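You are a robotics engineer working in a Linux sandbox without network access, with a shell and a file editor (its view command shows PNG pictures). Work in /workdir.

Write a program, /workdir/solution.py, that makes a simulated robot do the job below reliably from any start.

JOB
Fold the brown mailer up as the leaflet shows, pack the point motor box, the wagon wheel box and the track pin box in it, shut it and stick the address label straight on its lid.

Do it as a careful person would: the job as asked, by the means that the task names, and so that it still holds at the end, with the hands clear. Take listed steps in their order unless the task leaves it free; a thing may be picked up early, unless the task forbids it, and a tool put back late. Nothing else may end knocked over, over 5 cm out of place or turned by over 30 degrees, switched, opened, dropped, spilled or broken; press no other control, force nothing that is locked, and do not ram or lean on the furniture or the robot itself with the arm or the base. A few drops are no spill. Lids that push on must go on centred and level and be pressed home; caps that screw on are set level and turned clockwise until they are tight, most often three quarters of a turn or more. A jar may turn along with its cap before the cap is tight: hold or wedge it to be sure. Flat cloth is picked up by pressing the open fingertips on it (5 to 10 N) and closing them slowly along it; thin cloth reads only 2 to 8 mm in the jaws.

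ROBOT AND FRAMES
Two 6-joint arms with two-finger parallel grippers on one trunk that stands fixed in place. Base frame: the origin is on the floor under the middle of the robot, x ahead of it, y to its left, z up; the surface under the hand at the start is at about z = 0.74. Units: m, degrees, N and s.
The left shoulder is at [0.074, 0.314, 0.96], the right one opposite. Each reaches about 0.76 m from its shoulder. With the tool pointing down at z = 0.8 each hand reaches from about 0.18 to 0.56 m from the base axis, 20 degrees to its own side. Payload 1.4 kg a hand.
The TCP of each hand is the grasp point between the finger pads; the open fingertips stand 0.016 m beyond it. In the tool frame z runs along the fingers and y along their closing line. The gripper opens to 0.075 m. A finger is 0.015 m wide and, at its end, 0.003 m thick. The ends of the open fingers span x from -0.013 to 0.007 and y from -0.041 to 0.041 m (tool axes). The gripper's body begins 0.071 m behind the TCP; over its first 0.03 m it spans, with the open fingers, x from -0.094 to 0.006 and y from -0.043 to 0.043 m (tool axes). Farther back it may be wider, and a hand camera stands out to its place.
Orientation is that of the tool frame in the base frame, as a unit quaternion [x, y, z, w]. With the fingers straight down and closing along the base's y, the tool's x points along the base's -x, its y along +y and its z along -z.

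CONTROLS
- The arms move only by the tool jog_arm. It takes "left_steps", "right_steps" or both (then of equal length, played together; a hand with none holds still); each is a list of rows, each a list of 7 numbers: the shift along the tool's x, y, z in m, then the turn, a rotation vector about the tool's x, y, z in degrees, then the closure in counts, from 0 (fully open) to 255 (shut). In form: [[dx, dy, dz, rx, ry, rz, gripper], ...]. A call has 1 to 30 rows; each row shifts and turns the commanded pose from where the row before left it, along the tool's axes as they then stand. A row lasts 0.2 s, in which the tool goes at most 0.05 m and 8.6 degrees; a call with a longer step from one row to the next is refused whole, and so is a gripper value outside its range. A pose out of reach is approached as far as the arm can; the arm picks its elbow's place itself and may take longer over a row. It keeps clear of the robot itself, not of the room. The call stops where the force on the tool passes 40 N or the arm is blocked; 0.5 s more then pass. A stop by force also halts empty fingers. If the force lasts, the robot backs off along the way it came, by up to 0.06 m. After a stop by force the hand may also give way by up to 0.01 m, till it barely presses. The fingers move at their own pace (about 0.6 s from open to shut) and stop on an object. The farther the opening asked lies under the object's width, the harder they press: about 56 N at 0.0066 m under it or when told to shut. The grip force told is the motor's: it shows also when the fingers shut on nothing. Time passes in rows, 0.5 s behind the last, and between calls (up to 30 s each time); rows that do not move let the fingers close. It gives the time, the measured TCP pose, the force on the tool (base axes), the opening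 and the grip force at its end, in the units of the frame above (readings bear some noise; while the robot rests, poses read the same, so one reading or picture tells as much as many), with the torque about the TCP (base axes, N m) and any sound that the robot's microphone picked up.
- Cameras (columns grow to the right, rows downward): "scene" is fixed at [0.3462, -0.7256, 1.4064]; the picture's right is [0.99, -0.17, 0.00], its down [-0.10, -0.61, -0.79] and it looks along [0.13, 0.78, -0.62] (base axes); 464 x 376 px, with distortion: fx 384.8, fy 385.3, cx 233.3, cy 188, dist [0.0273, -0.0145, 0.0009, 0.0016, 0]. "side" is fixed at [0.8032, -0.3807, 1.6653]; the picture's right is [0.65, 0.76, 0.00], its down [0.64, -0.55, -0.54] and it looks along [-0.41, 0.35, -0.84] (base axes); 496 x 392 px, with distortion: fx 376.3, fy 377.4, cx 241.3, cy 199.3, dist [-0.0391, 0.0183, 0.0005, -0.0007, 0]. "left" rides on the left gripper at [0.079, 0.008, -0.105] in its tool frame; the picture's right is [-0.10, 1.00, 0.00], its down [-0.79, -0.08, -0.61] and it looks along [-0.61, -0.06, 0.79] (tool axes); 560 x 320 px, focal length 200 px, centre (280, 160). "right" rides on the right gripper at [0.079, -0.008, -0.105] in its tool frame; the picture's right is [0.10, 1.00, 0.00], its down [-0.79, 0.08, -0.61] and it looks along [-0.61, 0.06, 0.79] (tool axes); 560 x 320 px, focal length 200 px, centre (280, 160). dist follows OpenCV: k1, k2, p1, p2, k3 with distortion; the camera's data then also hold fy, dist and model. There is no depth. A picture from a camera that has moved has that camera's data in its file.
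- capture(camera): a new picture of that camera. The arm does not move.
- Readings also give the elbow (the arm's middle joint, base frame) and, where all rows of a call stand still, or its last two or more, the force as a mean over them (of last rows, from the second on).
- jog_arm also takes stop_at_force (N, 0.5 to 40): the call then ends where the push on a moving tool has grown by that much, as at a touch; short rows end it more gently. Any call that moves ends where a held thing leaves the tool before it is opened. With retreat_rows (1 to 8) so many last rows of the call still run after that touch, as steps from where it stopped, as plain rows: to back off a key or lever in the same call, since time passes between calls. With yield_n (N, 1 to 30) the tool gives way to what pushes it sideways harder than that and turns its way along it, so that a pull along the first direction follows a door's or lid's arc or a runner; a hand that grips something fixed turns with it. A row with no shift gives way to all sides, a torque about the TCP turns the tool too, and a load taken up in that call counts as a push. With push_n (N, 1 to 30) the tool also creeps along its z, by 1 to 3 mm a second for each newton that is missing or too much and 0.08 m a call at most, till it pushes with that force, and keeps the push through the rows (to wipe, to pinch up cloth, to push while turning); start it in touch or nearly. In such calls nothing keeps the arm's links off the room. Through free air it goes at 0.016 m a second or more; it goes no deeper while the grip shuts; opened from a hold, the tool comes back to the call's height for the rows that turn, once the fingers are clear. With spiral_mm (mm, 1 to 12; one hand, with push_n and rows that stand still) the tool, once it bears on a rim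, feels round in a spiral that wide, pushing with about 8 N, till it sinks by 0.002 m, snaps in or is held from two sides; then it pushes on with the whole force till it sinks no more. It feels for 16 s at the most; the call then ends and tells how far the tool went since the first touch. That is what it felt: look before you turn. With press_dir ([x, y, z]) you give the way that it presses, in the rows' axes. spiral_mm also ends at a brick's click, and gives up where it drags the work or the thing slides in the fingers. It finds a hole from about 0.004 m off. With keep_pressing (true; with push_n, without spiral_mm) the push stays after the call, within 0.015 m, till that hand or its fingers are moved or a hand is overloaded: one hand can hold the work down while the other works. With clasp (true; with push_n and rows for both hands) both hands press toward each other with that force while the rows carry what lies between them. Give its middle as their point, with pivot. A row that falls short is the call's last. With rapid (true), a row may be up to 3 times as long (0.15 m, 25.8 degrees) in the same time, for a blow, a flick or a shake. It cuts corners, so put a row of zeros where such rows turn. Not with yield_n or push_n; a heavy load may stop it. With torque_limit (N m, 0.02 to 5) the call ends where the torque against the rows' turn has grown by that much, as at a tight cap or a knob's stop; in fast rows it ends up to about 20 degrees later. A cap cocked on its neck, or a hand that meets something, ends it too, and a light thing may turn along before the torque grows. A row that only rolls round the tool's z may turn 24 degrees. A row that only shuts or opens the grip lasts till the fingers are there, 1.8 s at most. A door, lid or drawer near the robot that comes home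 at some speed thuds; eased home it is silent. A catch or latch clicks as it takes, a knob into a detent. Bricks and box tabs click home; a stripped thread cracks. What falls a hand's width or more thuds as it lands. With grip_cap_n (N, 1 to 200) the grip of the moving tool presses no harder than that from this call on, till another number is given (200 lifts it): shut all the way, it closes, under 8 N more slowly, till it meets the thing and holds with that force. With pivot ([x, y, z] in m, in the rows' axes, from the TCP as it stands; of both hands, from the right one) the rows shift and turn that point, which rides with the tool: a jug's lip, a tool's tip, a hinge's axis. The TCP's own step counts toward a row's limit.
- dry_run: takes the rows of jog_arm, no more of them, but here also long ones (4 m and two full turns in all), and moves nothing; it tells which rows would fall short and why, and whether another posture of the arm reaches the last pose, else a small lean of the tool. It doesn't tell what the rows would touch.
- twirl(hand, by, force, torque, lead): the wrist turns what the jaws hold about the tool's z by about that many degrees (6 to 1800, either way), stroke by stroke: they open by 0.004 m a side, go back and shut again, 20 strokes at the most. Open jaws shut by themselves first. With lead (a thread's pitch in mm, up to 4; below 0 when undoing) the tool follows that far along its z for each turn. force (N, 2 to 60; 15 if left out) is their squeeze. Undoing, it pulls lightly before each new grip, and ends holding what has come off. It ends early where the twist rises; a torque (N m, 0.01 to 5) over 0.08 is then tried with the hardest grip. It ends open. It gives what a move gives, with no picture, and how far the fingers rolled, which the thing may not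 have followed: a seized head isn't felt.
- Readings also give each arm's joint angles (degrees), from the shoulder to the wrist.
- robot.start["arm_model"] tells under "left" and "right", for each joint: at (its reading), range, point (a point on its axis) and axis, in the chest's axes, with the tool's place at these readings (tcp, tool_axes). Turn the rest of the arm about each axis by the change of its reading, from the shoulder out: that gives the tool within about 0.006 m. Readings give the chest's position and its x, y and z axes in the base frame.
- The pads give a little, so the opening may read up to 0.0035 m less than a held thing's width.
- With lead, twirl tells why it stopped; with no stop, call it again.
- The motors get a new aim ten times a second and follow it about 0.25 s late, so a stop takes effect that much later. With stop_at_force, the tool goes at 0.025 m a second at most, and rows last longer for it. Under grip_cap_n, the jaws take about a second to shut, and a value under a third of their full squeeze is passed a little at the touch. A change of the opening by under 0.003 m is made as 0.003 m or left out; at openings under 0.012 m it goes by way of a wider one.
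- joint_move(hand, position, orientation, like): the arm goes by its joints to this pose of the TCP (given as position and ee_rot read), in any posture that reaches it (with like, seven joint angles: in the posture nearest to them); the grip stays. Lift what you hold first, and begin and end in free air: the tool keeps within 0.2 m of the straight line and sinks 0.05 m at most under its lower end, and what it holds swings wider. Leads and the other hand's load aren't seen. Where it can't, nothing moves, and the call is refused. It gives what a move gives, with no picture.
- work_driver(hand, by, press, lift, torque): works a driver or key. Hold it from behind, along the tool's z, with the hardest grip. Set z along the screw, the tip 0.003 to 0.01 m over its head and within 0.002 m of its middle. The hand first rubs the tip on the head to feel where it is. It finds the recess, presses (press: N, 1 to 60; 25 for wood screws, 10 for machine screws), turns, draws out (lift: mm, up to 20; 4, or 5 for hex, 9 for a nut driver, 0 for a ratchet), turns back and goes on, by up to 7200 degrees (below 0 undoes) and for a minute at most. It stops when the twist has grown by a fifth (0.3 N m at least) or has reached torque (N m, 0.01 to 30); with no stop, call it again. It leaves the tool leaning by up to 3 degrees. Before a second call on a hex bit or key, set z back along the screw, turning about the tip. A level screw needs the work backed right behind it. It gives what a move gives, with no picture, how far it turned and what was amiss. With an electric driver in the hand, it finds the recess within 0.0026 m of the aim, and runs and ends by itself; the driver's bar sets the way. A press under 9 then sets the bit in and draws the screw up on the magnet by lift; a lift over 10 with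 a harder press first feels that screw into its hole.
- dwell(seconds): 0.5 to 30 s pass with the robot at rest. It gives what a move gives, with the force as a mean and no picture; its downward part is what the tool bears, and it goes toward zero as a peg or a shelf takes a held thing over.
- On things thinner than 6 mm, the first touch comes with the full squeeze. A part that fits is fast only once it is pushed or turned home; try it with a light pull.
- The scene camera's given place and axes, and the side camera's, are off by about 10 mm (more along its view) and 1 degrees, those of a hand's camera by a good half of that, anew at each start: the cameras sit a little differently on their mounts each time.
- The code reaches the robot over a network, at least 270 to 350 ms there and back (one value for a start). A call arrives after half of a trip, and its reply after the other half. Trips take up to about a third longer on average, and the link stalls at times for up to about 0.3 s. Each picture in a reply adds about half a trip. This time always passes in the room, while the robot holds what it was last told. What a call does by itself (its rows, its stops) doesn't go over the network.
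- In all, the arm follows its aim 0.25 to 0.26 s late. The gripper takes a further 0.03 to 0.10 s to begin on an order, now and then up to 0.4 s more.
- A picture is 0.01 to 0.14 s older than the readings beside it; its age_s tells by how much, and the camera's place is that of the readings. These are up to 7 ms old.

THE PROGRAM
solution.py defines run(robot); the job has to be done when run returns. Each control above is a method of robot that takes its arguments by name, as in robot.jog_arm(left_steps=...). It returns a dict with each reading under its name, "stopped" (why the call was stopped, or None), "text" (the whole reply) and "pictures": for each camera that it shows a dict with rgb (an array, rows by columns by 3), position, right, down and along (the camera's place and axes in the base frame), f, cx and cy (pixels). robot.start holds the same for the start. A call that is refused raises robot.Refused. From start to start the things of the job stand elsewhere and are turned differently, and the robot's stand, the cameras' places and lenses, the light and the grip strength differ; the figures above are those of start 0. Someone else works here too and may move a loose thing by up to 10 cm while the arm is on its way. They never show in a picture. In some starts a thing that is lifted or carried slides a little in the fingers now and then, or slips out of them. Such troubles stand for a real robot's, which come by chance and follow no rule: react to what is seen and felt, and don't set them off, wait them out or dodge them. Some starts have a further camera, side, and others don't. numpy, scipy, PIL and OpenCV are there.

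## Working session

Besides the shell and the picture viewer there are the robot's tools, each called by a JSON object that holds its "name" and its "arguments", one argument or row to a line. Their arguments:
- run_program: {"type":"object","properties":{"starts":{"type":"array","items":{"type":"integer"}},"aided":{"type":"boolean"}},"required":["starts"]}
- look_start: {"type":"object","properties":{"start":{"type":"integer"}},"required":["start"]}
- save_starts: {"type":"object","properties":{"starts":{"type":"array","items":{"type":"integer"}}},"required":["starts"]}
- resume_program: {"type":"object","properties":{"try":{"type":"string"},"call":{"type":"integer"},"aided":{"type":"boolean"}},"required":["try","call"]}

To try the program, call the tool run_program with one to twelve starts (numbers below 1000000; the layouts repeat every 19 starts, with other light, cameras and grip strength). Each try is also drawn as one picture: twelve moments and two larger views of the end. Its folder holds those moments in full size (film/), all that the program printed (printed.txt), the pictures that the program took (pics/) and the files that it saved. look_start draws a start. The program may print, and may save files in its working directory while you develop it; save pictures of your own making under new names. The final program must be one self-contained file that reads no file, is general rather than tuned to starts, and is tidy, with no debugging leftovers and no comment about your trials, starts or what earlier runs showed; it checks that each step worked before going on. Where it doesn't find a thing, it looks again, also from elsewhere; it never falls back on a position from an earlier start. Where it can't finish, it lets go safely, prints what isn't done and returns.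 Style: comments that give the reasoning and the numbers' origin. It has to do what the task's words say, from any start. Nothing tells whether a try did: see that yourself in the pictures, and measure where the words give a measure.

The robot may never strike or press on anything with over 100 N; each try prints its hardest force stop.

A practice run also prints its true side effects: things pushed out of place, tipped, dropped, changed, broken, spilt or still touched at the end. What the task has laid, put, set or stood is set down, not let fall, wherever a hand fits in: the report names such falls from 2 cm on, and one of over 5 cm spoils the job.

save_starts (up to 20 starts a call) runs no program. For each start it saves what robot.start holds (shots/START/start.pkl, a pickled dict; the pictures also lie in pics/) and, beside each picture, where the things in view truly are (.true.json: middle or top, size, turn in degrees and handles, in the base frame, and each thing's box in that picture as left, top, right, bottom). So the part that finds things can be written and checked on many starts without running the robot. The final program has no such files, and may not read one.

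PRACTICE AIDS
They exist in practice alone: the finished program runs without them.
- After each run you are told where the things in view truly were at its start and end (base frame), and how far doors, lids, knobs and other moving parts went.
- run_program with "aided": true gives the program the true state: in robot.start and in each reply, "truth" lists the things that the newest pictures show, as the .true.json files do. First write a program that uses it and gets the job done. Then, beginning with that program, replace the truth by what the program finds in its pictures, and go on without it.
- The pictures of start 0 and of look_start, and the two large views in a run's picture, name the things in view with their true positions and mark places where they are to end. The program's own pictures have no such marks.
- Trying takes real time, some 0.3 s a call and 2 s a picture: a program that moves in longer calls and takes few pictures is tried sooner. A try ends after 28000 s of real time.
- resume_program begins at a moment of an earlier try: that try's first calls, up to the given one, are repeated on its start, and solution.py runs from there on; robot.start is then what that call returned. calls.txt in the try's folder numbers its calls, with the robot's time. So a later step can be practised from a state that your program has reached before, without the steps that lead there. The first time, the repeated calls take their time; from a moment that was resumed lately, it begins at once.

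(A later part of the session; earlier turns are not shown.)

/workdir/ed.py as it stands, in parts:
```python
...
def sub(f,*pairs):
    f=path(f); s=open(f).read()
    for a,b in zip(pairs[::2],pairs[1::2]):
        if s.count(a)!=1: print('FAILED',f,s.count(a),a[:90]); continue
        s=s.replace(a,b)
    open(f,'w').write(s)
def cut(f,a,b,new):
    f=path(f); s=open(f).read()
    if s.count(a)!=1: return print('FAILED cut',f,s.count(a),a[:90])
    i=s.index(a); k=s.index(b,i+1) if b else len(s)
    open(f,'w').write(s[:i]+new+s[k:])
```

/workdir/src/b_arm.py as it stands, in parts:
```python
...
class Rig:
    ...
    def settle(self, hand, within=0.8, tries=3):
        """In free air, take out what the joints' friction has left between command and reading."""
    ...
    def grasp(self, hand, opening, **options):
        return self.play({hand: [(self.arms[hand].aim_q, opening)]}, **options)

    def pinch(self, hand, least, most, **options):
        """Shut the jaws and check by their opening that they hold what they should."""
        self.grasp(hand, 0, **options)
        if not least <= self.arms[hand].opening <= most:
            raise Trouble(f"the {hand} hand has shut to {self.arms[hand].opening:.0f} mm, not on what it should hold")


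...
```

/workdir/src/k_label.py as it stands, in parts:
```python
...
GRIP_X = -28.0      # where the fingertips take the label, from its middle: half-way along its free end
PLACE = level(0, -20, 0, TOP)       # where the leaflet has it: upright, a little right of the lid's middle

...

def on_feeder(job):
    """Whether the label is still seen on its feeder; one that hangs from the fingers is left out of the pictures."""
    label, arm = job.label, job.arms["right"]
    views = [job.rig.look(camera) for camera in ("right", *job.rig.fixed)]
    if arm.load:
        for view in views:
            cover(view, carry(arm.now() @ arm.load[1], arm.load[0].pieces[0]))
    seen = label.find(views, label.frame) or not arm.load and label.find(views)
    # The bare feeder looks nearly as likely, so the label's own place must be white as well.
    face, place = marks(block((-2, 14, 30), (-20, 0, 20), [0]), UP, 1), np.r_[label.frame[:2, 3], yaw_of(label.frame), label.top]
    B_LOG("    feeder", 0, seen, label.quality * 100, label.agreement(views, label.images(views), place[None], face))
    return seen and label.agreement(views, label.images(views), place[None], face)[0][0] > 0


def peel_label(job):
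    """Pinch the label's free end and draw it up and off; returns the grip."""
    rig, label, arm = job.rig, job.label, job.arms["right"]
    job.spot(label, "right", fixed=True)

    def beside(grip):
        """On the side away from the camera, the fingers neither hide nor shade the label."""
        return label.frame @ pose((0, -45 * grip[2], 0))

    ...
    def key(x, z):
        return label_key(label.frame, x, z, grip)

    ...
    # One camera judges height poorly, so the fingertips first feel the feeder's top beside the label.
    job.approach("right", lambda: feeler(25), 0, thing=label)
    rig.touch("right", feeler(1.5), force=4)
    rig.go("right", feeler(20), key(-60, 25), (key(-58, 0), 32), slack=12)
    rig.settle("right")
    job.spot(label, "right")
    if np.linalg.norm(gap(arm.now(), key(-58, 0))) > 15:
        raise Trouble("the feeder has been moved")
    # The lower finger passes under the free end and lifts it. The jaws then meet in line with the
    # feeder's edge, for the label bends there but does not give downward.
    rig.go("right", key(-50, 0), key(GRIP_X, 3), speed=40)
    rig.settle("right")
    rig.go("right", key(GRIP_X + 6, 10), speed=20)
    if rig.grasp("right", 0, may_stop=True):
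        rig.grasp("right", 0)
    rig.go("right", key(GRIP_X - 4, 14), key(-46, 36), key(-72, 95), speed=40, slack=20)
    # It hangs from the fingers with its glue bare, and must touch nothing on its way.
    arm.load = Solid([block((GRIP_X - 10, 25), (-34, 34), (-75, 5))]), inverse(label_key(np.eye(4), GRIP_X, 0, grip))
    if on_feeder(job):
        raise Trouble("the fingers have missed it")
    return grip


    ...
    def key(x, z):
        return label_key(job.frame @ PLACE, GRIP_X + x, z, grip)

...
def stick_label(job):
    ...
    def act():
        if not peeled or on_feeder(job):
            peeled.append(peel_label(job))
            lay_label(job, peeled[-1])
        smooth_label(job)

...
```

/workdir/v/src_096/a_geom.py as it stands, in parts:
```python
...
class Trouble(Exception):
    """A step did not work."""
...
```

View /workdir/v/a.png

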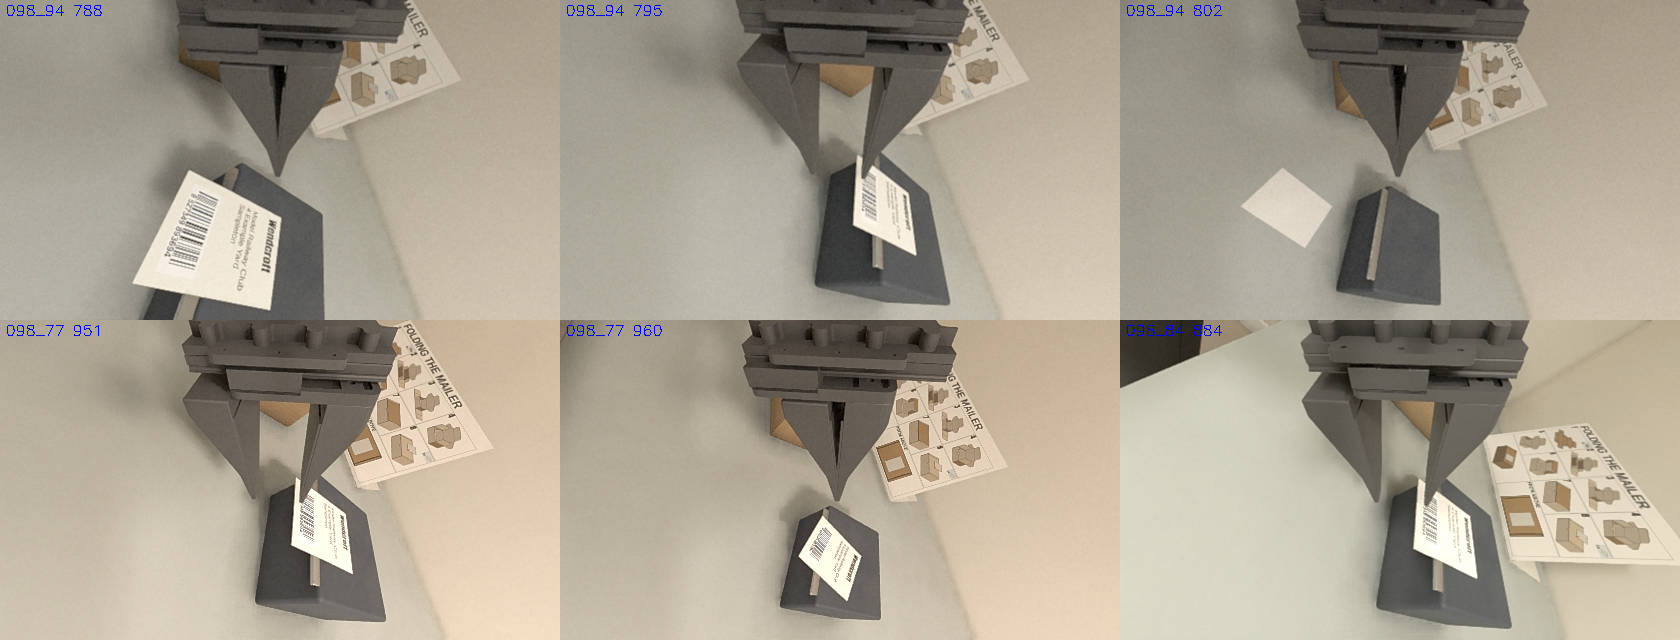

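```bash
cd /workdir; cat > t70.py <<'E'
import glob,pickle,numpy as np
for d in sorted(glob.glob('runs/09[4-9]_start*')+glob.glob('runs/1*_start*')):
    try: f=open(d+'/trace.pkl','rb')
    except: continue
    rs=[]
    try:
        while 1: rs.append(pickle.load(f))
    except EOFError: pass
    o=[]
    for n,who,hs,A,F,heard,st in rs:
        if 'peel_label' in who and 'right' in hs and A['right']['w']<1.5 and 'travel' not in who and 'settle' not in who and 'bear' not in who: o.append(f"{A['right']['w']:.1f}/{A['right']['g']:.0f}"+('!' if st else ''))
    if o: print(d[5:],' '.join(o[-9:]))
E
python3 t70.py
```

```text
094_start44 0.0/42 0.0/42 0.4/55 0.4/55
094_start49 0.0/43 0.0/43 0.0/40 0.0/44 0.0/44 0.7/57! 0.0/43 0.0/43 0.0/57
094_start50 0.0/42 0.0/43 0.3/55 0.3/56
094_start51 0.0/44 0.0/44 0.0/45! 0.0/41 0.0/41 0.0/45 0.0/40 0.0/41 0.0/44
094_start52 0.0/40 0.0/40 0.3/53 0.1/53
094_start56 0.0/45 0.0/46 0.0/45! 0.0/40 0.0/40 0.0/58
095_start57 0.0/42 0.0/42 0.3/56 0.3/56
095_start58 0.0/44 0.0/44 0.3/57 0.3/57
095_start59 0.0/42 0.0/42 0.2/56 0.2/55
095_start60 0.0/38 0.0/38 0.3/50 0.3/50
095_start61 0.0/44 0.0/43 0.2/56 0.2/57
095_start64 0.0/44 0.0/44 0.4/58 0.4/58
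095_start67 0.0/43 0.0/43 0.4/57 0.2/58
095_start73 0.0/44 0.0/44 0.4/59 0.4/59
095_start74 0.0/39 0.0/38 0.3/51 0.3/51
097_start103 0.0/43 0.0/42 0.4/59 0.4/59
097_start84 0.0/41 0.0/41 0.3/54!
097_start85 0.0/39 0.0/40 0.2/53 0.2/53
098_start77 0.0/43 0.0/44 0.0/44! 0.0/44 0.0/44 0.0/39 0.0/39 0.3/55 0.3/55
098_start84 0.0/45 0.0/44 0.3/58 0.3/58
098_start85 0.0/41 0.0/40 0.2/53 0.2/53
098_start87 0.0/43 0.0/43 0.3/57! 0.3/57 0.3/57
098_start88 0.0/42 0.0/43 0.4/56 0.4/56
098_start89 0.0/45 0.0/45 0.4/59! 0.4/59 0.4/59
098_start90 0.0/40 0.0/39 0.4/52 0.4/52
098_start91 0.0/42 0.0/42 0.3/55 0.3/55
098_start92 0.0/45 0.0/45 0.3/57 0.3/57
098_start94 0.0/44 0.0/45 0.0/51 0.0/45
```

```bash
cd /workdir; cat src/f_job.py src/e_room.py
```

```text
# ---------------------------------------------------------------- what is known, and the basic moves

SAG = 5.5       # degrees by which the back wall stands steeper when the floor is flat than when the blank is tipped
LOOKOUTS = ((420, 330, 0), (340, 200, -50), (330, 400, 50), (520, 250, -60), (400, 60, -75), (330, 120, -120))


class Job:
    """What is known of the table, and the moves that every step is made of."""

    def __init__(self, robot):
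        self.rig = Rig(robot)
        self.arms = self.rig.arms
        self.mailer, self.tipped = None, False
        self.edge = 0.0             # the table reaches at least this near the robot
        self.boxes, self.label, self.board, self.leaflet = other_things()
        self.rests = {}
        self.busy = set()           # hands that hold the mailer and must stay

    @property
    def frame(self):
        return self.mailer.frame

    @property
    def angles(self):
        return self.mailer.angles

    def expect(self, angles):
        self.mailer = self.mailer.folded(angles)

    def obstacles(self):
        things = (*self.boxes, self.label, self.board, self.leaflet)
        return {t.name: (t.solid, t.frame) for t in things if t.frame is not None}

    def world(self, mailer=None):
        return {**self.obstacles(), **(panels_of(mailer or self.lying(self.tipped)) if self.mailer else {})}

    def cameras(self, first=None):
        return list(dict.fromkeys([first or "scene", *self.rig.fixed, *HANDS]))

    # ---- looking

    def lying(self, tipped):
        """While its back wall is half up, the blank may tip back until the lid lies on the table."""
        return self.mailer.folded({"floor": self.angles["back"] - SAG, "back": 0}) if tipped else self.mailer

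    def see(self, first=None, ranges=None, least=1, doubt=2.0):
        """Fit the mailer anew, taking one camera after another until its place and the angles with these ranges are certain.

        What a hand's camera shows of that arm's error becomes its trim, so that hand and mailer
        agree where they are about to meet.
        """
        ranges, cameras = ranges or {}, self.cameras(first)

        def measured(tipped, frame):
            wanted = {"floor" if tipped and name == "back" else name: span for name, span in ranges.items()}
            return measure(views, Mailer(frame, self.lying(tipped).angles), wanted)

        def lid_down():
            return fit.angles["back"] < 8 < self.angles["back"] - 7 and fit.angles["floor"] < 10

        views = [self.rig.look(camera) for camera in cameras[:least - 1]]
        for camera in cameras[least - 1:]:
            views.append(self.rig.look(camera))
            fit = measured(self.tipped, self.frame)
            if fit.met > 70 and fit.share > 0.6 and not lid_down() and all(fit.doubt[c] < doubt and n > 10 for c, n in fit.leads.items()):
                break
        else:
            for tipped in (False, True)[:1 + (15 < self.angles["back"] < 50)]:
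                if (fit.share < 0.7 or lid_down()) and tipped != self.tipped:
                    fit = max(fit, measured(tipped, self.frame), key=lambda f: f.score)
                if fit.share < 0.55:    # it has been pushed, or someone has moved it
                    shape = self.lying(tipped)
                    moved = max((fit_mailer(views, Mailer(frame, shape.angles), (12, 12, 0, 0, 0, 5), only=~moved_by(ranges))
                                 for frame in mailer_thing(shape).places(views)), key=lambda f: f.score, default=fit)
                    fit = max(fit, measured(tipped, moved.frame), key=lambda f: f.score)
            if fit.share < 0.4 or fit.met < 60:
                raise Trouble("the mailer is not to be seen in the shape expected")
        for view, found in zip(views, fit.cameras):
            if view.hand and view.hand not in self.busy:
                self.arms[view.hand].trim = found @ inverse(view.pose) @ self.arms[view.hand].trim
        self.mailer = Mailer(fit.frame, {**self.angles, **{c: fit.angles[c] for name in fit.leads for c in alike(name, 0)}, "floor": 0})
        self.tipped = fit.angles["floor"] > 10
        if self.tipped:
            self.expect({"back": fit.angles["floor"] + SAG})
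        return fit

    def spot(self, thing, hand, fixed=False):
        """Find a thing where it was, else anywhere; if need be, the hands go to look from other places."""
        views = [self.rig.look(camera) for camera in (self.rig.fixed if fixed else [hand])]
        rise = 2 * (thing in self.boxes and not fixed)      # a box may lie on something else than its board
        if thing.frame is not None and thing.find(views, thing.frame, rise) and thing.quality > 0.55:
            return
        views += [] if fixed else [self.rig.look(camera) for camera in self.rig.fixed]
        for spy, target in [(None, None)] + [(h, tool((x, y * SIDE[h], 920), (15, 0), facing * SIDE[h]))
                                              for h in (hand, other_hand(hand)) for x, y, facing in LOOKOUTS]:
            if spy and spy not in self.busy:
                q, miss = self.arms[spy].reach(target)
                if miss > 10 or min(self.room(spy, q, OPEN).values()) < 15:
                    continue
                self.travel(spy, target, OPEN)
                views = [self.rig.look(camera) for camera in (spy, *self.rig.fixed)]
            if thing.find(views):
                return
        raise Trouble(f"the {thing.name} is nowhere to be seen")

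    # ---- moving through free air

    def room(self, hand, q, opening):
        return Posture(self.arms[hand], q, opening).room(self.world(), Posture(self.arms[other_hand(hand)]))

    def travel(self, hand, target, opening=None, like=None, yielding=False):
        """Go round everything to a pose; the other hand makes way if it has to and is free to."""
        arm, other = self.arms[hand], other_hand(hand)
        opening = arm.grip if opening is None else opening
        if np.linalg.norm(gap(arm.true(arm.aim_q), target)) > 70:
            arm.trim = np.eye(4)
        goal, miss = arm.reach(target) if like is None else arm.solve(target, like)
        if miss > 15:
            raise Trouble(f"the {hand} hand cannot reach {np.round(target[:3, 3])}")
        for guard in (0, 12, 24):
            arm.unbias()
            way, stays = None, yielding or other in self.busy or self.parked(other)
            if stays or self.room(hand, goal, opening)["other arm"] > 70:
                way = route(arm, goal, max(opening, arm.grip), self.world(), Posture(self.arms[other]), guard)
            if way is None and not stays:
                self.travel(other, self.rest(other), yielding=True)
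                continue
            if way is None:
                break
            stopped = self.rig.play({hand: self.rig.thin(arm, [(q, opening) for q in way])}, may_stop=True)
            if not stopped or "blocked" in stopped and np.linalg.norm(gap(arm.now(), target)) < 20:
                return
            if "reach" not in stopped:
                raise Trouble(f"the {hand} arm was stopped on its way: {stopped}")
        raise Trouble(f"the {hand} hand finds no free way to {np.round(target[:3, 3])}")

    def rest(self, hand):
        """Where a hand waits: aside, facing the mailer, and hiding the least of it from the fixed cameras."""
        if hand not in self.rests:
            arm, k = self.arms[hand], SIDE[hand]
            eyes = np.array([View(self.rig.robot.start["pictures"][c]).told[:3, 3] for c in self.rig.fixed])[:, None, None]
            rays = unit(block(range(280, 560, 40), range(-180, 181, 60), [780])[:, None] - eyes)

            def hidden(T):
                balls, radii = arm.links(arm.reach(T)[0])
                balls, radii = np.r_[balls, [carry(T, (-30, 0, -80))]], np.r_[radii, 70]
                return (np.linalg.norm(cross(rays, balls - eyes), axis=-1) < radii + 10).any(-1).mean()

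            self.rests[hand] = min((tool((x, k * y, 950), (20 * cosd(facing), -20 * k * sind(facing)), -facing * k) for x, y, facing in
                                    ((320, 370, 65), (270, 470, 50), (200, 540, 30), (440, 400, 70))), key=lambda T: round(8 * hidden(T)))
        return self.rests[hand]

    def parked(self, hand):
        return np.linalg.norm(gap(self.arms[hand].now(), self.rest(hand))) < 50

    def park(self, *hands):
        for hand in hands or HANDS:
            if not self.parked(hand):
                self.travel(hand, self.rest(hand))

    def approach(self, hand, key, opening, like=None, thing=None, **looking):
        """Go to the pose that `key` gives for the mailer, or the thing, as it then is, and look again from there."""
        for _ in range(3):
            target = key()
            self.travel(hand, target, opening, like)
            arrived = self.arms[hand].aim_q
            if thing:
                self.spot(thing, hand)      # which may send the hand off to look
            else:
                self.see(hand, **looking)
            if self.arms[hand].aim_q is arrived and np.linalg.norm(gap(target, key())) < 12:
                self.rig.go(hand, key(), slack=15)
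                return self.rig.settle(hand)
        raise Trouble("it does not stay where it was seen")

    def rating(self, hand, keys, opening, ignore=(), enough=8.0, spare=12.0):
        """The least room, up to enough, that a hand has at these (pose, mailer); it counts against them if they are barely in reach."""
        arm = self.arms[hand]
        worst, q = enough, arm.reach(keys[0][0])[0]
        for target, mailer in keys:
            q, miss = arm.solve(target, q)
            farther = arm.solve(pose(spare * unit((target[:3, 3] - arm.points[0]) * (1, 1, 0))) @ target, q)[1]
            room = Posture(arm, q, opening).room(self.world(mailer))
            worst = min(worst, enough - miss - farther / 3 + 0.5, *(v for n, v in room.items() if not n.startswith(("fingers table", *ignore))))
        return worst

    def feasible(self, hand, options, opening, ignore=(), enough=8.0, spare=12.0):
        """The first of the options (value, keys) that has enough room, else the best."""
        rated = []
        for value, keys in options:
            rated.append((self.rating(hand, keys, opening, ignore, enough, spare), value))
            if rated[-1][0] >= enough:
                break
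        return max(rated, key=lambda r: r[0])[1]

    # ---- holding and letting go

    def hold(self, hand, spots, force, against, shapes=({},), z=CARD + 1):
        """Press the card down with the shut fingertips, in a posture that leaves room for the other hand's poses."""
        arm, other, k = self.arms[hand], self.arms[other_hand(hand)], SIDE[hand]
        q = other.reach(against[0])[0]
        postures = [Posture(other, q := other.solve(T, q)[0], 50) for T in against]
        worlds = [self.world(self.mailer.folded(shape)) for shape in shapes]

        under = ["fingers table"] + ["fingers " + n for n, T in unfold({**self.angles, **shapes[0]}).items() if abs(T[2, 2]) > 0.999]

        def key(choice, up):
            inward, spot, forward, facing = choice
            return self.frame @ tool((*spot, z + up), (forward, -k * inward), -k * facing)

        def room(choice):
            q, miss = arm.reach(key(choice, 8))
            mine = Posture(arm, q, 0)
            rooms = [v + 12 * (n in under) for world in worlds for n, v in mine.room(world).items()]
            # A nearly straight elbow lurches, and its force readings mean nothing.
            spare = STRETCH * (1 - cosd((q[2] - STRAIGHT) / 2)) - max(arm.overreach(mine.tool), -3)
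            return min(20 - miss, spare + 4, *rooms, *(mine.from_arm(p) - 5 for p in postures))

        rated = []
        for choice in product((12, 25, 40), spots, (5, -5, 15, 28), (0, 30, 60, 90)):
            rated.append((room(choice), choice))
            if rated[-1][0] > 16:
                break
        choice = max(rated)[1]
        B_LOG("    hold", round(max(rated)[0]), choice)
        self.approach(hand, lambda: key(choice, 12 + self.tilt(choice[1][0])), 0)
        self.press(hand, key(choice, 0), force)

    def tilt(self, x):
        """How far above the table the floor may stand at this x; a tipped blank leans by up to 37 degrees."""
        return self.tipped * (HALF_X + 10 - x) * 0.75

    def press(self, hand, target, force):
        self.busy.add(hand)
        self.tipped = False
        self.rig.touch(hand, target, force=force)

    def lift(self, *hands):
        for hand in hands:
            here = self.arms[hand].now()
            self.rig.go(hand, here, raised(here, 25), slack=30, may_stop=True)
            self.busy.discard(hand)

    def release(self, hand, opening=16, distance=45):
        """Open the jaws and draw the fingers straight back."""
        self.rig.grasp(hand, opening, may_stop=True)
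        self.rig.go(hand, withdrawn(self.arms[hand].true(self.arms[hand].aim_q), distance), slack=40)
        self.busy.discard(hand)

    def let_go(self, *hands):
        """After a mishap: free these hands, or both, and take them out of the way."""
        hands = hands or HANDS
        self.busy -= set(hands)
        for hand in hands:
            arm = self.arms[hand]
            arm.load = None
            if not self.parked(hand):
                self.rig.go(hand, (arm.now(), min(arm.opening + 14, OPEN)), may_stop=True, slack=40, grip_cap_n=200)
                here = arm.now()

                def room(way):
                    return sum(min(self.room(hand, arm.solve(pose(t * way) @ here, arm.q)[0], arm.grip).values()) for t in (0.3, 0.6, 1))

                ways = [45 * unit(a * UP - b * here[:3, 2] + (c, 0, 0)) for a, b, c in ((0.3, 1, 0), (1, 1, 0), (1, 0, 0), (1, 0, 0.7))]
                self.rig.go(hand, pose(max(ways, key=room)) @ here, speed=60, may_stop=True, slack=60)
        for hand in hands:
            try:
                self.park(hand)
            except Trouble:     # hemmed in, as far as is known; above it all there is room
                self.rig.go(hand, raised(self.arms[hand].now(), 90), speed=60, may_stop=True, slack=90)
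        self.park(*hands)

    def insist(self, what, act, check, tries=4):
        """Act until the check says that it has worked."""
        upset = False
        for attempt in range(tries + 1):
            try:
                if upset:
                    self.let_go()
                if attempt and check():
                    return
                upset = False
                if attempt < tries:
                    act()
            except (Trouble, self.rig.robot.Refused) as trouble:
                print(f"{what}: {trouble}")
                upset = True
        raise Defeat(what)

    # ---- where to work

    def station(self, nominal, leeway, shapes=({},), hands=(), front=45.0):
        """A frame near the nominal (x, y, yaw) at which the mailer's shapes and these hand poses (in its frame) clear its neighbours.

        The table must reach `front` mm nearer than its middle. Where the mailer will do as it lies, that is the answer.
        """
        outlines = [np.vstack([carry(T, SLABS[n].points[::3]) for n, T in unfold({**self.angles, **s}).items()]) for s in ({}, *shapes)]
        grips = [carry(T, solid.points[::3]) for T, opening in hands for solid in hand_solids(opening)]
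        points, here = np.vstack(outlines + grips), np.r_[self.frame[:2, 3], yaw_of(self.frame)]

        def crowding(place, points, margin):
            return sum(max(margin - solid.distance(carry(inverse(T) @ level(*place), points)).min(), 0) ** 2
                       for solid, T in (*self.obstacles().values(), (STAND, pose((14, 0, 0))))) / 9

        def cost(place):
            on_the_way = sum(crowding(here + t * (place - here), outlines[0], 6) for t in (0.3, 0.65))
            return ((((place - nominal) / leeway) ** 2).sum() + crowding(place, points, 16) + on_the_way
                    + max(self.edge + front - place[0], 0) ** 2 / 16)

        moves = block(*[(-1, 0, 1)] * 3) * leeway
        place = min([here, *(nominal + 1.5 * moves), *(nominal + np.outer((-4, -3, 3, 4), (0, leeway[1], 0)))], key=cost)
        for scale in (1, 1, 0.5, 0.5, 0.25, 0.25):
            place = min(place + scale * moves, key=cost)
        return self.frame if cost(here) < cost(place) + 1.5 else level(*place)


# ---------------------------------------------------------------- the survey

# Postures from which a hand looks at the blank: shift from the anchor, lean and facing (all for
# the left hand), and opening. They differ in every joint, so that each joint's error shows.
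SIGHTS = (((0, 0, 170), (15, -15), -20, 75), ((-20, 50, 110), (0, 0), 0, 0), ((0, 150, 90), (5, -48), 0, 75),
          ((-10, 60, 110), (45, -10), 10, 75), ((40, -30, 110), (30, -10), 30, 0), ((0, 20, 100), (15, -15), -80, 75),
          ((-60, 0, 130), (20, 5), -120, 0), ((60, 40, 90), (35, -25), -40, 75))


def find_neighbours(job, views):
    """Find what lies round the mailer, so that it can be kept clear of."""
    views = [masked(view, job.mailer, PANELS) for view in views]
    for thing in (job.leaflet, *job.boxes, job.board):
        if not thing.find([view for view in views if not view.hand]):
            thing.find(views, lenient=True)
    job.spot(job.label, "right", fixed=True)
    job.park()


def survey(job):
    """Find the flat blank, and learn from it how the arms and cameras truly stand."""
    rig = job.rig
    job.park("left", "right")
    for _ in range(3):
        views = [rig.look(c) for c in job.cameras()]
        blank = mailer_thing(Mailer(np.eye(4)))
        if not blank.find(views, lenient=True):
            continue
        job.mailer = Mailer(blank.frame)
        job.leaflet.find(views)
        sights = [sight(view, job.mailer) for view in views]
        anchor = np.clip(job.frame[:3, 3], (350, -30, TABLE), (400, 30, TABLE))
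        for hand, k in SIDE.items():
            for (x, y, z), lean, facing, opening in SIGHTS:
                target = tool(anchor + (x, k * y, z), (lean[0], k * lean[1]), k * facing)
                q, miss = job.arms[hand].reach(target)
                if miss < 10 and min(job.room(hand, q, opening).values()) > 20:
                    job.travel(hand, target, opening)
                    sights.append(sight(rig.look(hand), job.mailer))
            job.park(hand)
        # The sightings fit together only if the blank has lain still meanwhile.
        again = sight(rig.look("scene"), job.mailer)
        if not sights[0] or not again or np.linalg.norm(inverse(again[1])[:3, 3] - inverse(sights[0][1])[:3, 3]) > 3:
            continue
        sights = [s for s in sights if s]
        if all(sum(s[0].hand == hand for s in sights) >= 4 for hand in HANDS):
            job.mailer = Mailer(calibrate(rig, sights, job.frame))
            for view, seen, _ in sights:
                view.pose = job.frame @ seen
            find_neighbours(job, [s[0] for s in sights])
            # The blank lay with its nearest corner no more than about 20 mm over the table's edge.
            job.edge = min(carry(T, SLABS[n].points)[:, 0].min() for n, T in zip(PANELS, job.mailer.panels)) + 20
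            B_MARK(job, "cal")
            return
    raise Trouble("the flat blank was not seen well enough")


# ---------------------------------------------------------------- keeping clear

# The stand that carries the arms, measured in the fixed cameras' pictures; it overhangs the table.
# The robot refuses poses that come within about 12 mm of it.
STAND = Solid([block((-100, 170), (-430, 430), (850, 880))], 25)


class Posture:
    """An arm at given joint readings, with what is needed to measure its room."""

    def __init__(self, arm, q=None, opening=None):
        self.q = arm.aim_q if q is None else q
        self.tool, self.read = arm.true(self.q), arm.chain(self.q)[0]
        self.solids = hand_solids(int(round(arm.grip if opening is None else opening)))
        self.balls, self.radii = arm.links(self.q)
        self.load = arm.load

    def as_read(self):
        """The robot guards itself by its readings, not by where it truly is."""
        twin = copy(self)
        twin.tool = self.read
        return twin

    def from_body(self, solid, T, first=0):
        """Room between a solid and all of the arm but its fingers."""
        links = solid.distance(carry(inverse(T), self.balls[first:])) - self.radii[first:]
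        return min(links.min(), clearance(self.solids[1], self.tool, solid, T))

    def from_fingers(self, solid, T):
        room = clearance(self.solids[0], self.tool, solid, T)
        return min(room, clearance(self.load[0], self.tool @ self.load[1], solid, T)) if self.load else room

    def from_arm(self, other):
        links = np.linalg.norm(self.balls[:, None] - other.balls, axis=2) - self.radii[:, None] - other.radii
        mine = [min(self.from_body(s, other.tool), self.from_fingers(s, other.tool)) for s in other.solids]
        theirs = [(s.distance(carry(inverse(self.tool), other.balls)) - other.radii).min() for s in self.solids]
        return min(links.min(), *mine, *theirs)

    def room(self, things, other=None):
        """Room to everything, by name; a name that starts with "fingers" is the fingers' room."""
        guarded, lowest = self.as_read(), [carry(self.tool, s.points)[:, 2].min() for s in self.solids]
        out = {"fingers table": lowest[0] - TABLE, "table": min(lowest[1], (self.balls[:, 2] - self.radii).min()) - TABLE,
               "stand": min(guarded.from_body(STAND, np.eye(4), 8), guarded.from_fingers(STAND, np.eye(4))) - 12}
        for name, (solid, T) in things.items():
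            out[name], out["fingers " + name] = self.from_body(solid, T), self.from_fingers(solid, T)
        if other:
            out["other arm"] = min(self.from_arm(other), guarded.from_arm(other.as_read()))
        return out


def other_hand(hand):
    return HANDS[hand == "left"]


def panels_of(mailer):
    return {name: (SLABS[name], T) for name, T in zip(PANELS, mailer.panels)}


def route(arm, goal, opening, things, other, guard=0.0):
    """Joint readings that lead through free air from where the arm is to the goal's, or None.

    The stops on offer lie up, back, aside and ahead of both ends, on the arm's own side, and at random
    near those. The shortest way over them is tried, and a leg that is not free is struck out.
    """
    def room(q):
        return np.array(list(Posture(arm, q, opening).room(things, other).values()))

    def far(a, b):
        return abs(a - b) @ [1, 1, 0.8, 0.4, 0.3, 0.2]      # about 8 mm of the hand's way a unit

    ends = [(q, room(q)) for q in (arm.aim_q, goal)]
    # The robot guards itself against its stand and its other arm, so there the margin only has to spare a refusal.
    margin = np.array([{"stand": guard, "other arm": 10 + guard}.get(n, 18) for n in Posture(arm).room(things, other)])

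    def fits(q):
        """Near its ends a route may be as tight as they are; from there the margin grows."""
        return (room(q) >= np.min([margin] + [np.minimum(r, r / 2) - 2 + 0.5 * far(q, end) for end, r in ends], axis=0)).all()

    @cache
    def free(i, k):
        count = int(np.ceil(max(far(stops[i], stops[k]) / 2.5, 1)))
        return all(fits(stops[i] + (stops[k] - stops[i]) * n / count) for n in sorted(range(1, count), key=lambda n: -(n & -n)))

    def offers():
        """More and more stops: none, then the likely ones, then random ones."""
        yield []
        poses = [pose(distance * unit(way)) @ arm.true(q) for q, _ in ends for distance in (45, 130)
                 for way in (UP, -arm.true(q)[:3, 2], (-1, arm.side, 1), (0, arm.side, 0.2), (1, 0, 1))]
        yield ([arm.solve(T, ends[i // 10][0])[0] for i, T in enumerate(poses)]
               + [arm.reach(tool((x, y * arm.side, 940), (20, 0)))[0] for x, y in ((320, 240), (340, 400), (480, 420))])
        for _ in range(4):
            yield [np.clip(stops[i] + dice.normal(0, [10, 10, 12, 18, 18, 30]), *arm.ranges(arm.true(goal)))
                   for i in dice.integers(len(stops), size=25)]

    stops, dice = [arm.aim_q, goal], np.random.default_rng(0)
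    for offer in offers():
        stops += filter(fits, offer)
        cost = (far(np.array(stops)[:, None], np.array(stops)) + 5) ** 2    # short legs are likelier to be free
        while (before := dijkstra(cost, indices=1, return_predecessors=True)[1])[0] > 0:
            way = [0]
            while way[-1] != 1:
                way.append(before[way[-1]])
            blocked = next((leg for leg in zip(way, way[1:]) if not free(*sorted(leg))), None)
            if not blocked:
                for i in range(len(way) - 2, 0, -1):
                    if free(*sorted((way[i - 1], way[i + 1]))):
                        del way[i]
                return [stops[i] for i in way[1:]]
            cost[blocked] = cost[blocked[::-1]] = 0
    return None
```

```bash
cd /workdir; cat ed.py; cat > e1.py <<'E'
from ed import *
cut('k_label','def on_feeder(job):','def peel_label(job):','')
sub('k_label','''    # The lower finger passes under the free end and lifts it. The jaws then meet in line with the
    # feeder's edge, for the label bends there but does not give downward.
    rig.go("right", key(-50, 0), key(GRIP_X, 3), speed=40)
    rig.settle("right")
    rig.go("right", key(GRIP_X + 6, 10), speed=20)
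    if rig.grasp("right", 0, may_stop=True):
        rig.grasp("right", 0)
    rig.go("right", key(GRIP_X - 4, 14), key(-46, 36), key(-72, 95), speed=40, slack=20)
''','''    rig.go("right", key(-50, 0), key(GRIP_X + 1, 2), speed=40)
    rig.settle("right")
    # The lower finger lifts the free end, which bends at the feeder's edge and draws the hand into line with it.
    # That takes time: jaws that shut at once squeeze the label out.
    for opening in (20, 16, 12, 8, 4, 0):
        rig.grasp("right", opening, may_stop=True)
    rig.pinch("right", *LABEL_GRIP)
    rig.go("right", key(GRIP_X - 4, 14), key(-46, 36), key(-72, 95), speed=40, slack=20)
    rig.pinch("right", *LABEL_GRIP)
''','''    if on_feeder(job):
        raise Trouble("the fingers have missed it")
''','','if not peeled or on_feeder(job):','if not peeled:',
'''PLACE = level''','''LABEL_GRIP = 0.05, 2.0      # the label reads about 0.3 mm in the jaws, and empty jaws read 0
PLACE = level''')
E
python3 e1.py; sed -n 1,20p src/k_label.py; cat mk; ./mk 097_84:fake '>stick_label' | tail -3
```

```text
import glob,sys
sys.tracebacklimit=0
def path(f): return f if '/' in f else glob.glob('/workdir/src/'+f+'*')[0]
def sub(f,*pairs):
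    f=path(f); s=open(f).read()
    for a,b in zip(pairs[::2],pairs[1::2]):
        if s.count(a)!=1: print('FAILED',f,s.count(a),a[:90]); continue
        s=s.replace(a,b)
    open(f,'w').write(s)
def cut(f,a,b,new):
    f=path(f); s=open(f).read()
    if s.count(a)!=1: return print('FAILED cut',f,s.count(a),a[:90])
    i=s.index(a); k=s.index(b,i+1) if b else len(s)
    open(f,'w').write(s[:i]+new+s[k:])


# ---------------------------------------------------------------- the label

GRIP_X = -28.0      # where the fingertips take the label, from its middle: half-way along its free end
LABEL_GRIP = 0.05, 2.0      # the label reads about 0.3 mm in the jaws, and empty jaws read 0
PLACE = level(0, -20, 0, TOP)       # where the leaflet has it: upright, a little right of the lid's middle


def label_key(frame, x, z, grip):
    """The right hand with its fingertips at (x, z) of a label's frame, diving steeply and skewed in the jaws' plane."""
    dive, skew, camera = grip
    return frame @ pose((x, 0, z), turn((0, dive, 0)) @ turn((0, 0, skew))) @ astride((0, 0, 0), (1, 0, 0), (0, camera, 0))


def peel_label(job):
    """Pinch the label's free end and draw it up and off; returns the grip."""
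    rig, label, arm = job.rig, job.label, job.arms["right"]
    job.spot(label, "right", fixed=True)

#!/usr/bin/env python3
"""mk 'body' | mk RUN_START:tag 'body' [RUN_START:tag 'body' ...]   ('>stage' in a body runs all stages from there on)"""
import sys,re
ST=['survey','fold_ends','fold_sides','pack','close','stick_label']
a=sys.argv[1:]; a=['',a[0]] if len(a)==1 else a
s="import os; os.environ['OPENBLAS_NUM_THREADS']='1'\nimport sys; sys.path.insert(0,'/workdir')\nimport h as H\nfrom h import *\ncv2.setNumThreads(1)\n"; cases=[]
for i,(ck,body) in enumerate(zip(a[::2],a[1::2])):
    body=re.sub(r'>(\w+)(?:\.\.(\w+))?$',lambda m:'\n'.join(f'{x}(job)' for x in ST[ST.index(m[1]):ST.index(m[2] or ST[-1])+1]),body)
    s+=f"def body{i}(job):\n"+''.join('    '+l+'\n' for l in body.split('\n')); p=None
    if ck:
        d,t=ck.split(':'); p=f"/workdir/runs/{d.replace('_','_start')}/ck_{t}.pkl"
        print(d,[l[:22] for l in open(p.rsplit('/',1)[0]+'/log.txt') if l.startswith('CHECK '+t+' ')])
    cases.append(f"({p!r},body{i})")
open('/workdir/solution.py','w').write(s+f"def run(robot): pick(robot,[{','.join(cases)}])\n")
097_84 ['CHECK fake 43 60s cpu7']
```

```bash
cd /workdir; b() { echo "H.GRIP_X=$1
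peel_label(job); arm=job.arms['right']; job.rig.look('right'); t=H.B.T['address label']; log('   RESULT',arm.opening,arm.squeeze,carry(inverse(arm.now()),np.array(t['centre'])*1000),t['yaw'],t['tilt'])"; }; ./mk 097_84:fake "$(b -33.0)" 097_85:fake "$(b -24.0)" 097_103:fake "$(b -28.0)" 097_104:fake "$(b -28.0)"; sed -n 1,30p h.py | cut -c1-170
```

```text
097_84 ['CHECK fake 43 60s cpu7']
097_85 ['CHECK fake 35 49s cpu7']
097_103 ['CHECK fake 43 61s cpu7']
097_104 ['CHECK fake 35 54s cpu9']
"""dev harness for the real program"""
import glob, pickle, time, os, sys, traceback, types, copyreg, json
lib=types.ModuleType('lib'); sys.modules['lib']=lib
_src=os.path.join(os.getcwd(),'src') if os.path.isdir('src') else '/workdir/src'
for _f in sorted(glob.glob(_src+'/*.py')): exec(compile(open(_f).read(),_f,'exec'),lib.__dict__)
from lib import *
np.set_printoptions(precision=1,suppress=True,linewidth=200)
TN={'front wall':'front','back wall':'back','lid':'lid','tuck flap':'tuck','tuck':'tuck','lid tuck':'tuck'}
for _h in HANDS: TN.update({f'{_h} front ear':f'{_h} front ear',f'{_h} back ear':f'{_h} back ear',f'{_h} outer wall':f'{_h} outer',f'{_h} wall top':f'{_h} top',f'{_h} inn
short=lambda n:''.join(w[0] for w in n.split()[:-1]).upper()+n.split()[-1]
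def tight(r,lim=12): return ' '.join(f'{k}={v:.0f}' for k,v in sorted(r.items(),key=lambda x:x[1]) if v<lim).replace('fingers ','f:')
def _vstate(v):
    d={k:x for k,x in v.__dict__.items() if k not in('smooth','even','red','blue','light','dbg')}
    d['rgb']=cv2.imencode('.png',v.rgb)[1]; d['hidden']=cv2.imencode('.png',v.hidden)[1]; return d
def _vset(v,d):
    v.__dict__.update(d); v.rgb=cv2.imdecode(v.rgb,1); v.hidden=cv2.imdecode(v.hidden,0); v.smooth=cv2.GaussianBlur(v.rgb.astype(np.float32),(0,0),0.7); v.balance(v.grey)
View.__getstate__=_vstate; View.__setstate__=_vset
def _tset(t,d):
    b,*r=other_things(); t.__dict__.update({x.name:x for x in b+r}[d['name']].__dict__); t.__dict__.update(d)
Thing.__getstate__=lambda t:{k:x for k,x in t.__dict__.items() if k not in('looks','likeness','template','rough','solid','region','yaws')}; Thing.__setstate__=_tset
Rig.__getstate__=lambda r:{k:x for k,x in r.__dict__.items() if k not in('robot',)}|{'reply':{k:x for k,x in r.reply.items() if k not in('pictures','truth')}}
class Rec:
    def __init__(s,robot,n=0):
        s.r=robot; s.start=robot.start; s.Refused=robot.Refused; s.f=open('log.txt','w'); s.n=n; s.T={}; s.vf=open('views.pkl','wb'); s.t0=time.time(); s.eat(robot.start)
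    def eat(s,r):
        for t in r.get('truth',[]): s.T[t['name'].replace('brown mailer ','')]=dict(t,n=s.n)
    def __getattr__(s,n):
        if n.startswith('__'): raise AttributeError(n)
        def f(**k):
            r=getattr(s.r,n)(**k); s.n+=1
```

{"name": "resume_program", "arguments": {
  "try": "097_start84",
  "call": 43,
  "aided": true
}}

```text
start 84: the program ran to its end; ended at 94 s after 17 calls; force stops 0; side effects: none; picture: runs/100_start84/film.png
truly, at the start (base frame, m): brown mailer middle [0.436, 0.028, 0.741], turned -93.0 degrees; point motor box middle [0.53, 0.509, 0.754], turned -21.0 degrees; brown mailer inside top [0.44, 0.028, 0.743], turned -93.0 degrees; wagon wheel box middle [0.501, 0.432, 0.754], turned -21.0 degrees; track pin box middle [0.471, 0.355, 0.754], turned -21.0 degrees; address label middle [0.488, -0.339, 0.815], turned -86.0 degrees; brown mailer left front ear middle [0.35, 0.148, 0.741], turned to -0.0 degrees (shut 90.0, open 0.0); brown mailer left inner wall middle [0.446, 0.237, 0.741], turned to 0.0 degrees (shut 90.0, open 0.0); brown mailer left wall top middle [0.444, 0.198, 0.741], turned to 0.0 degrees (shut 90.0, open 0.0); brown mailer left outer wall middle [0.442, 0.158, 0.741], turned to -0.0 degrees (shut 90.0, open 0.0); label feeder middle [0.531, -0.336, 0.777], turned -86.0 degrees; brown mailer right inner wall middle [0.426, -0.18, 0.741], turned to 0.0 degrees (shut 90.0, open 0.0); brown mailer front wall middle [0.343, 0.033, 0.741], turned to 0.0 degrees (shut 90.0, open 0.0); brown mailer left back ear middle [0.533, 0.139, 0.741], turned to 0.0 degrees (shut 90.0, open 0.0); brown mailer right wall top middle [0.428, -0.141, 0.741], turned to 0.0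 degrees (shut 90.0, open 0.0); order board middle [0.501, 0.434, 0.743], turned -21.0 degrees
truly, at the end (base frame, m): brown mailer middle [0.436, 0.028, 0.741], turned -93.0 degrees; point motor box middle [0.53, 0.509, 0.754], turned -21.0 degrees; brown mailer inside top [0.44, 0.028, 0.743], turned -93.0 degrees; wagon wheel box middle [0.501, 0.432, 0.754], turned -21.0 degrees; track pin box middle [0.471, 0.355, 0.754], turned -21.0 degrees; address label middle [0.488, -0.339, 0.815], turned -86.0 degrees; label feeder middle [0.531, -0.336, 0.777], turned -86.0 degrees; brown mailer right inner wall middle [0.426, -0.18, 0.741], turned to 0.0 degrees (shut 90.0, open 0.0); brown mailer right wall top middle [0.428, -0.141, 0.741], turned to 0.0 degrees (shut 90.0, open 0.0); brown mailer right outer wall middle [0.43, -0.101, 0.741], turned to -0.0 degrees (shut 90.0, open 0.0); brown mailer right front ear middle [0.339, -0.082, 0.741], turned to -0.0 degrees (shut 90.0, open 0.0); brown mailer right back ear middle [0.522, -0.091, 0.741], turned to 0.0 degrees (shut 90.0, open 0.0); brown mailer left inner wall middle [0.446, 0.237, 0.741], turned to 0.0 degrees (shut 90.0, open 0.0); order board middle [0.501, 0.434, 0.743], turned -21.0 degrees; brown mailer left wall top middle [0.444, 0.198, 0.741], turned to 0.0 degrees (shut 90.0, open 0.0); brown mailer left front ear middle [0.35, 0.148, 0.741], turned to -0.0 degrees (shut 90.0, open 0.0)
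truly, parts that move: brown mailer left front ear turns from 90 (shut) to 0 (open) degrees: -0 at the start, -0 to -0 on the way, -0 at the end; brown mailer left inner wall turns from 90 (shut) to 0 (open) degrees: 0 at the start, 0 to 0 on the way, 0 at the end; brown mailer left wall top turns from 90 (shut) to 0 (open) degrees: 0 at the start, 0 to 0 on the way, 0 at the end; brown mailer left outer wall turns from 90 (shut) to 0 (open) degrees: -0 at the start, -0 to -0 on the way, -0 at the end; brown mailer right inner wall turns from 90 (shut) to 0 (open) degrees: 0 at the start, 0 to 0 on the way, 0 at the end; brown mailer front wall turns from 90 (shut) to 0 (open) degrees: 0 at the start, 0 to 0 on the way, 0 at the end; brown mailer left back ear turns from 90 (shut) to 0 (open) degrees: 0 at the start, 0 to 0 on the way, 0 at the end; brown mailer right wall top turns from 90 (shut) to 0 (open) degrees: 0 at the start, 0 to 0 on the way, 0 at the end
```

{"name": "resume_program", "arguments": {
  "try": "097_start85",
  "call": 35,
  "aided": true
}}

```text
start 85: the program ran to its end; ended at 96 s after 27 calls; force stops 0; side effects: parcel label is still touched; picture: runs/101_start85/film.png
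truly, at the start (base frame, m): brown mailer middle [0.331, -0.071, 0.741], turned -98.0 degrees; point motor box middle [0.609, 0.331, 0.754], turned -46.0 degrees; brown mailer inside top [0.335, -0.072, 0.743], turned -98.0 degrees; wagon wheel box middle [0.55, 0.273, 0.754], turned -46.0 degrees; track pin box middle [0.492, 0.216, 0.754], turned -46.0 degrees; address label middle [0.417, -0.453, 0.815], turned -86.0 degrees; brown mailer front wall middle [0.239, -0.059, 0.741], turned to 0.0 degrees (shut 90.0, open 0.0); brown mailer right front ear middle [0.225, -0.174, 0.741], turned to -0.0 degrees (shut 90.0, open 0.0); brown mailer left front ear middle [0.256, 0.055, 0.741], turned to -0.0 degrees (shut 90.0, open 0.0); brown mailer right outer wall middle [0.314, -0.2, 0.741], turned to -0.0 degrees (shut 90.0, open 0.0); brown mailer left outer wall middle [0.348, 0.057, 0.741], turned to -0.0 degrees (shut 90.0, open 0.0); brown mailer back wall middle [0.424, -0.084, 0.741], turned to -0.0 degrees (shut 90.0, open 0.0); brown mailer right wall top middle [0.309, -0.24, 0.741], turned to 0.0 degrees (shut 90.0, open 0.0); brown mailer left wall top middle [0.354, 0.097, 0.741], turned to 0.0 degrees (shut 90.0, open 0.0); brown mailer right back ear middle [0.407, -0.198, 0.741], turned to 0.0 degrees (shut 90.0, open 0.0); brown mailer left back ear middle [0.437, 0.031, 0.741], turned to 0.0 degrees (shut 90.0, open 0.0)
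truly, at the end (base frame, m): brown mailer middle [0.331, -0.071, 0.741], turned -98.0 degrees; point motor box middle [0.609, 0.331, 0.754], turned -46.0 degrees; brown mailer inside top [0.335, -0.072, 0.743], turned -98.0 degrees; wagon wheel box middle [0.55, 0.273, 0.754], turned -46.0 degrees; track pin box middle [0.492, 0.216, 0.754], turned -46.0 degrees; address label middle [0.366, -0.46, 0.885], turned -88.0 degrees; label feeder middle [0.461, -0.45, 0.777], turned -86.0 degrees; brown mailer right inner wall middle [0.304, -0.279, 0.741], turned to 0.0 degrees (shut 90.0, open 0.0); brown mailer right wall top middle [0.309, -0.24, 0.741], turned to 0.0 degrees (shut 90.0, open 0.0); brown mailer right outer wall middle [0.314, -0.2, 0.741], turned to -0.0 degrees (shut 90.0, open 0.0); brown mailer left inner wall middle [0.359, 0.136, 0.741], turned to 0.0 degrees (shut 90.0, open 0.0); brown mailer right back ear middle [0.407, -0.198, 0.741], turned to 0.0 degrees (shut 90.0, open 0.0); order board middle [0.552, 0.275, 0.743], turned -46.0 degrees; brown mailer left wall top middle [0.354, 0.097, 0.741], turned to 0.0 degrees (shut 90.0, open 0.0); brown mailer right lid wing middle [0.499, -0.204, 0.741], turned to 0.0 degrees (shut 90.0, open 0.0); brown mailer right front ear middle [0.225, -0.174, 0.741], turned to -0.0 degrees (shut 90.0, open 0.0)
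truly, parts that move: brown mailer front wall turns from 90 (shut) to 0 (open) degrees: 0 at the start, 0 to 0 on the way, 0 at the end; brown mailer right front ear turns from 90 (shut) to 0 (open) degrees: -0 at the start, -0 to -0 on the way, -0 at the end; brown mailer left front ear turns from 90 (shut) to 0 (open) degrees: -0 at the start, -0 to -0 on the way, -0 at the end; brown mailer right outer wall turns from 90 (shut) to 0 (open) degrees: -0 at the start, -0 to -0 on the way, -0 at the end; brown mailer left outer wall turns from 90 (shut) to 0 (open) degrees: -0 at the start, -0 to -0 on the way, -0 at the end; brown mailer back wall turns from 90 (shut) to 0 (open) degrees: -0 at the start, -0 to -0 on the way, -0 at the end; brown mailer right wall top turns from 90 (shut) to 0 (open) degrees: 0 at the start, 0 to 0 on the way, 0 at the end; brown mailer left wall top turns from 90 (shut) to 0 (open) degrees: 0 at the start, 0 to 0 on the way, 0 at the end
```

{"name": "resume_program", "arguments": {
  "try": "097_start103",
  "call": 43,
  "aided": true
}}

```text
start 103: the program ran to its end; ended at 115 s after 30 calls; force stops 0; side effects: parcel label is still touched; picture: runs/102_start103/film.png
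truly, at the start (base frame, m): brown mailer middle [0.436, 0.028, 0.741], turned -93.0 degrees; point motor box middle [0.53, 0.509, 0.754], turned -21.0 degrees; brown mailer inside top [0.44, 0.028, 0.743], turned -93.0 degrees; wagon wheel box middle [0.501, 0.432, 0.754], turned -21.0 degrees; track pin box middle [0.471, 0.355, 0.754], turned -21.0 degrees; address label middle [0.488, -0.339, 0.815], turned -86.0 degrees; brown mailer right front ear middle [0.339, -0.082, 0.741], turned to -0.0 degrees (shut 90.0, open 0.0); brown mailer front wall middle [0.343, 0.033, 0.741], turned to 0.0 degrees (shut 90.0, open 0.0); brown mailer right outer wall middle [0.43, -0.101, 0.741], turned to -0.0 degrees (shut 90.0, open 0.0); brown mailer right wall top middle [0.428, -0.141, 0.741], turned to 0.0 degrees (shut 90.0, open 0.0); brown mailer right inner wall middle [0.426, -0.18, 0.741], turned to 0.0 degrees (shut 90.0, open 0.0); brown mailer left front ear middle [0.35, 0.148, 0.741], turned to -0.0 degrees (shut 90.0, open 0.0); brown mailer right back ear middle [0.522, -0.091, 0.741], turned to 0.0 degrees (shut 90.0, open 0.0); brown mailer back wall middle [0.529, 0.024, 0.741], turned to -0.0 degrees (shut 90.0, open 0.0); brown mailer left outer wall middle [0.442, 0.158, 0.741], turned to -0.0 degrees (shut 90.0, open 0.0); order board middle [0.501, 0.434, 0.743], turned -21.0 degrees
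truly, at the end (base frame, m): brown mailer middle [0.436, 0.028, 0.741], turned -93.0 degrees; point motor box middle [0.53, 0.509, 0.754], turned -21.0 degrees; brown mailer inside top [0.44, 0.028, 0.743], turned -93.0 degrees; wagon wheel box middle [0.501, 0.432, 0.754], turned -21.0 degrees; track pin box middle [0.471, 0.355, 0.754], turned -21.0 degrees; address label middle [0.434, -0.343, 0.888], turned -87.0 degrees; label feeder middle [0.531, -0.336, 0.777], turned -86.0 degrees; brown mailer right inner wall middle [0.426, -0.18, 0.741], turned to 0.0 degrees (shut 90.0, open 0.0); brown mailer right wall top middle [0.428, -0.141, 0.741], turned to 0.0 degrees (shut 90.0, open 0.0); brown mailer right outer wall middle [0.43, -0.101, 0.741], turned to -0.0 degrees (shut 90.0, open 0.0); brown mailer right front ear middle [0.339, -0.082, 0.741], turned to -0.0 degrees (shut 90.0, open 0.0); order board middle [0.501, 0.434, 0.743], turned -21.0 degrees; brown mailer right back ear middle [0.522, -0.091, 0.741], turned to 0.0 degrees (shut 90.0, open 0.0); brown mailer left inner wall middle [0.446, 0.237, 0.741], turned to 0.0 degrees (shut 90.0, open 0.0); brown mailer right lid wing middle [0.615, -0.089, 0.741], turned to 0.0 degrees (shut 90.0, open 0.0); brown mailer left wall top middle [0.444, 0.198, 0.741], turned to 0.0 degrees (shut 90.0, open 0.0)
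truly, parts that move: brown mailer right front ear turns from 90 (shut) to 0 (open) degrees: -0 at the start, -0 to -0 on the way, -0 at the end; brown mailer front wall turns from 90 (shut) to 0 (open) degrees: 0 at the start, 0 to 0 on the way, 0 at the end; brown mailer right outer wall turns from 90 (shut) to 0 (open) degrees: -0 at the start, -0 to -0 on the way, -0 at the end; brown mailer right wall top turns from 90 (shut) to 0 (open) degrees: 0 at the start, 0 to 0 on the way, 0 at the end; brown mailer right inner wall turns from 90 (shut) to 0 (open) degrees: 0 at the start, 0 to 0 on the way, 0 at the end; brown mailer left front ear turns from 90 (shut) to 0 (open) degrees: -0 at the start, -0 to -0 on the way, -0 at the end; brown mailer right back ear turns from 90 (shut) to 0 (open) degrees: 0 at the start, 0 to 0 on the way, 0 at the end; brown mailer back wall turns from 90 (shut) to 0 (open) degrees: -0 at the start, -0 to -0 on the way, -0 at the end
```

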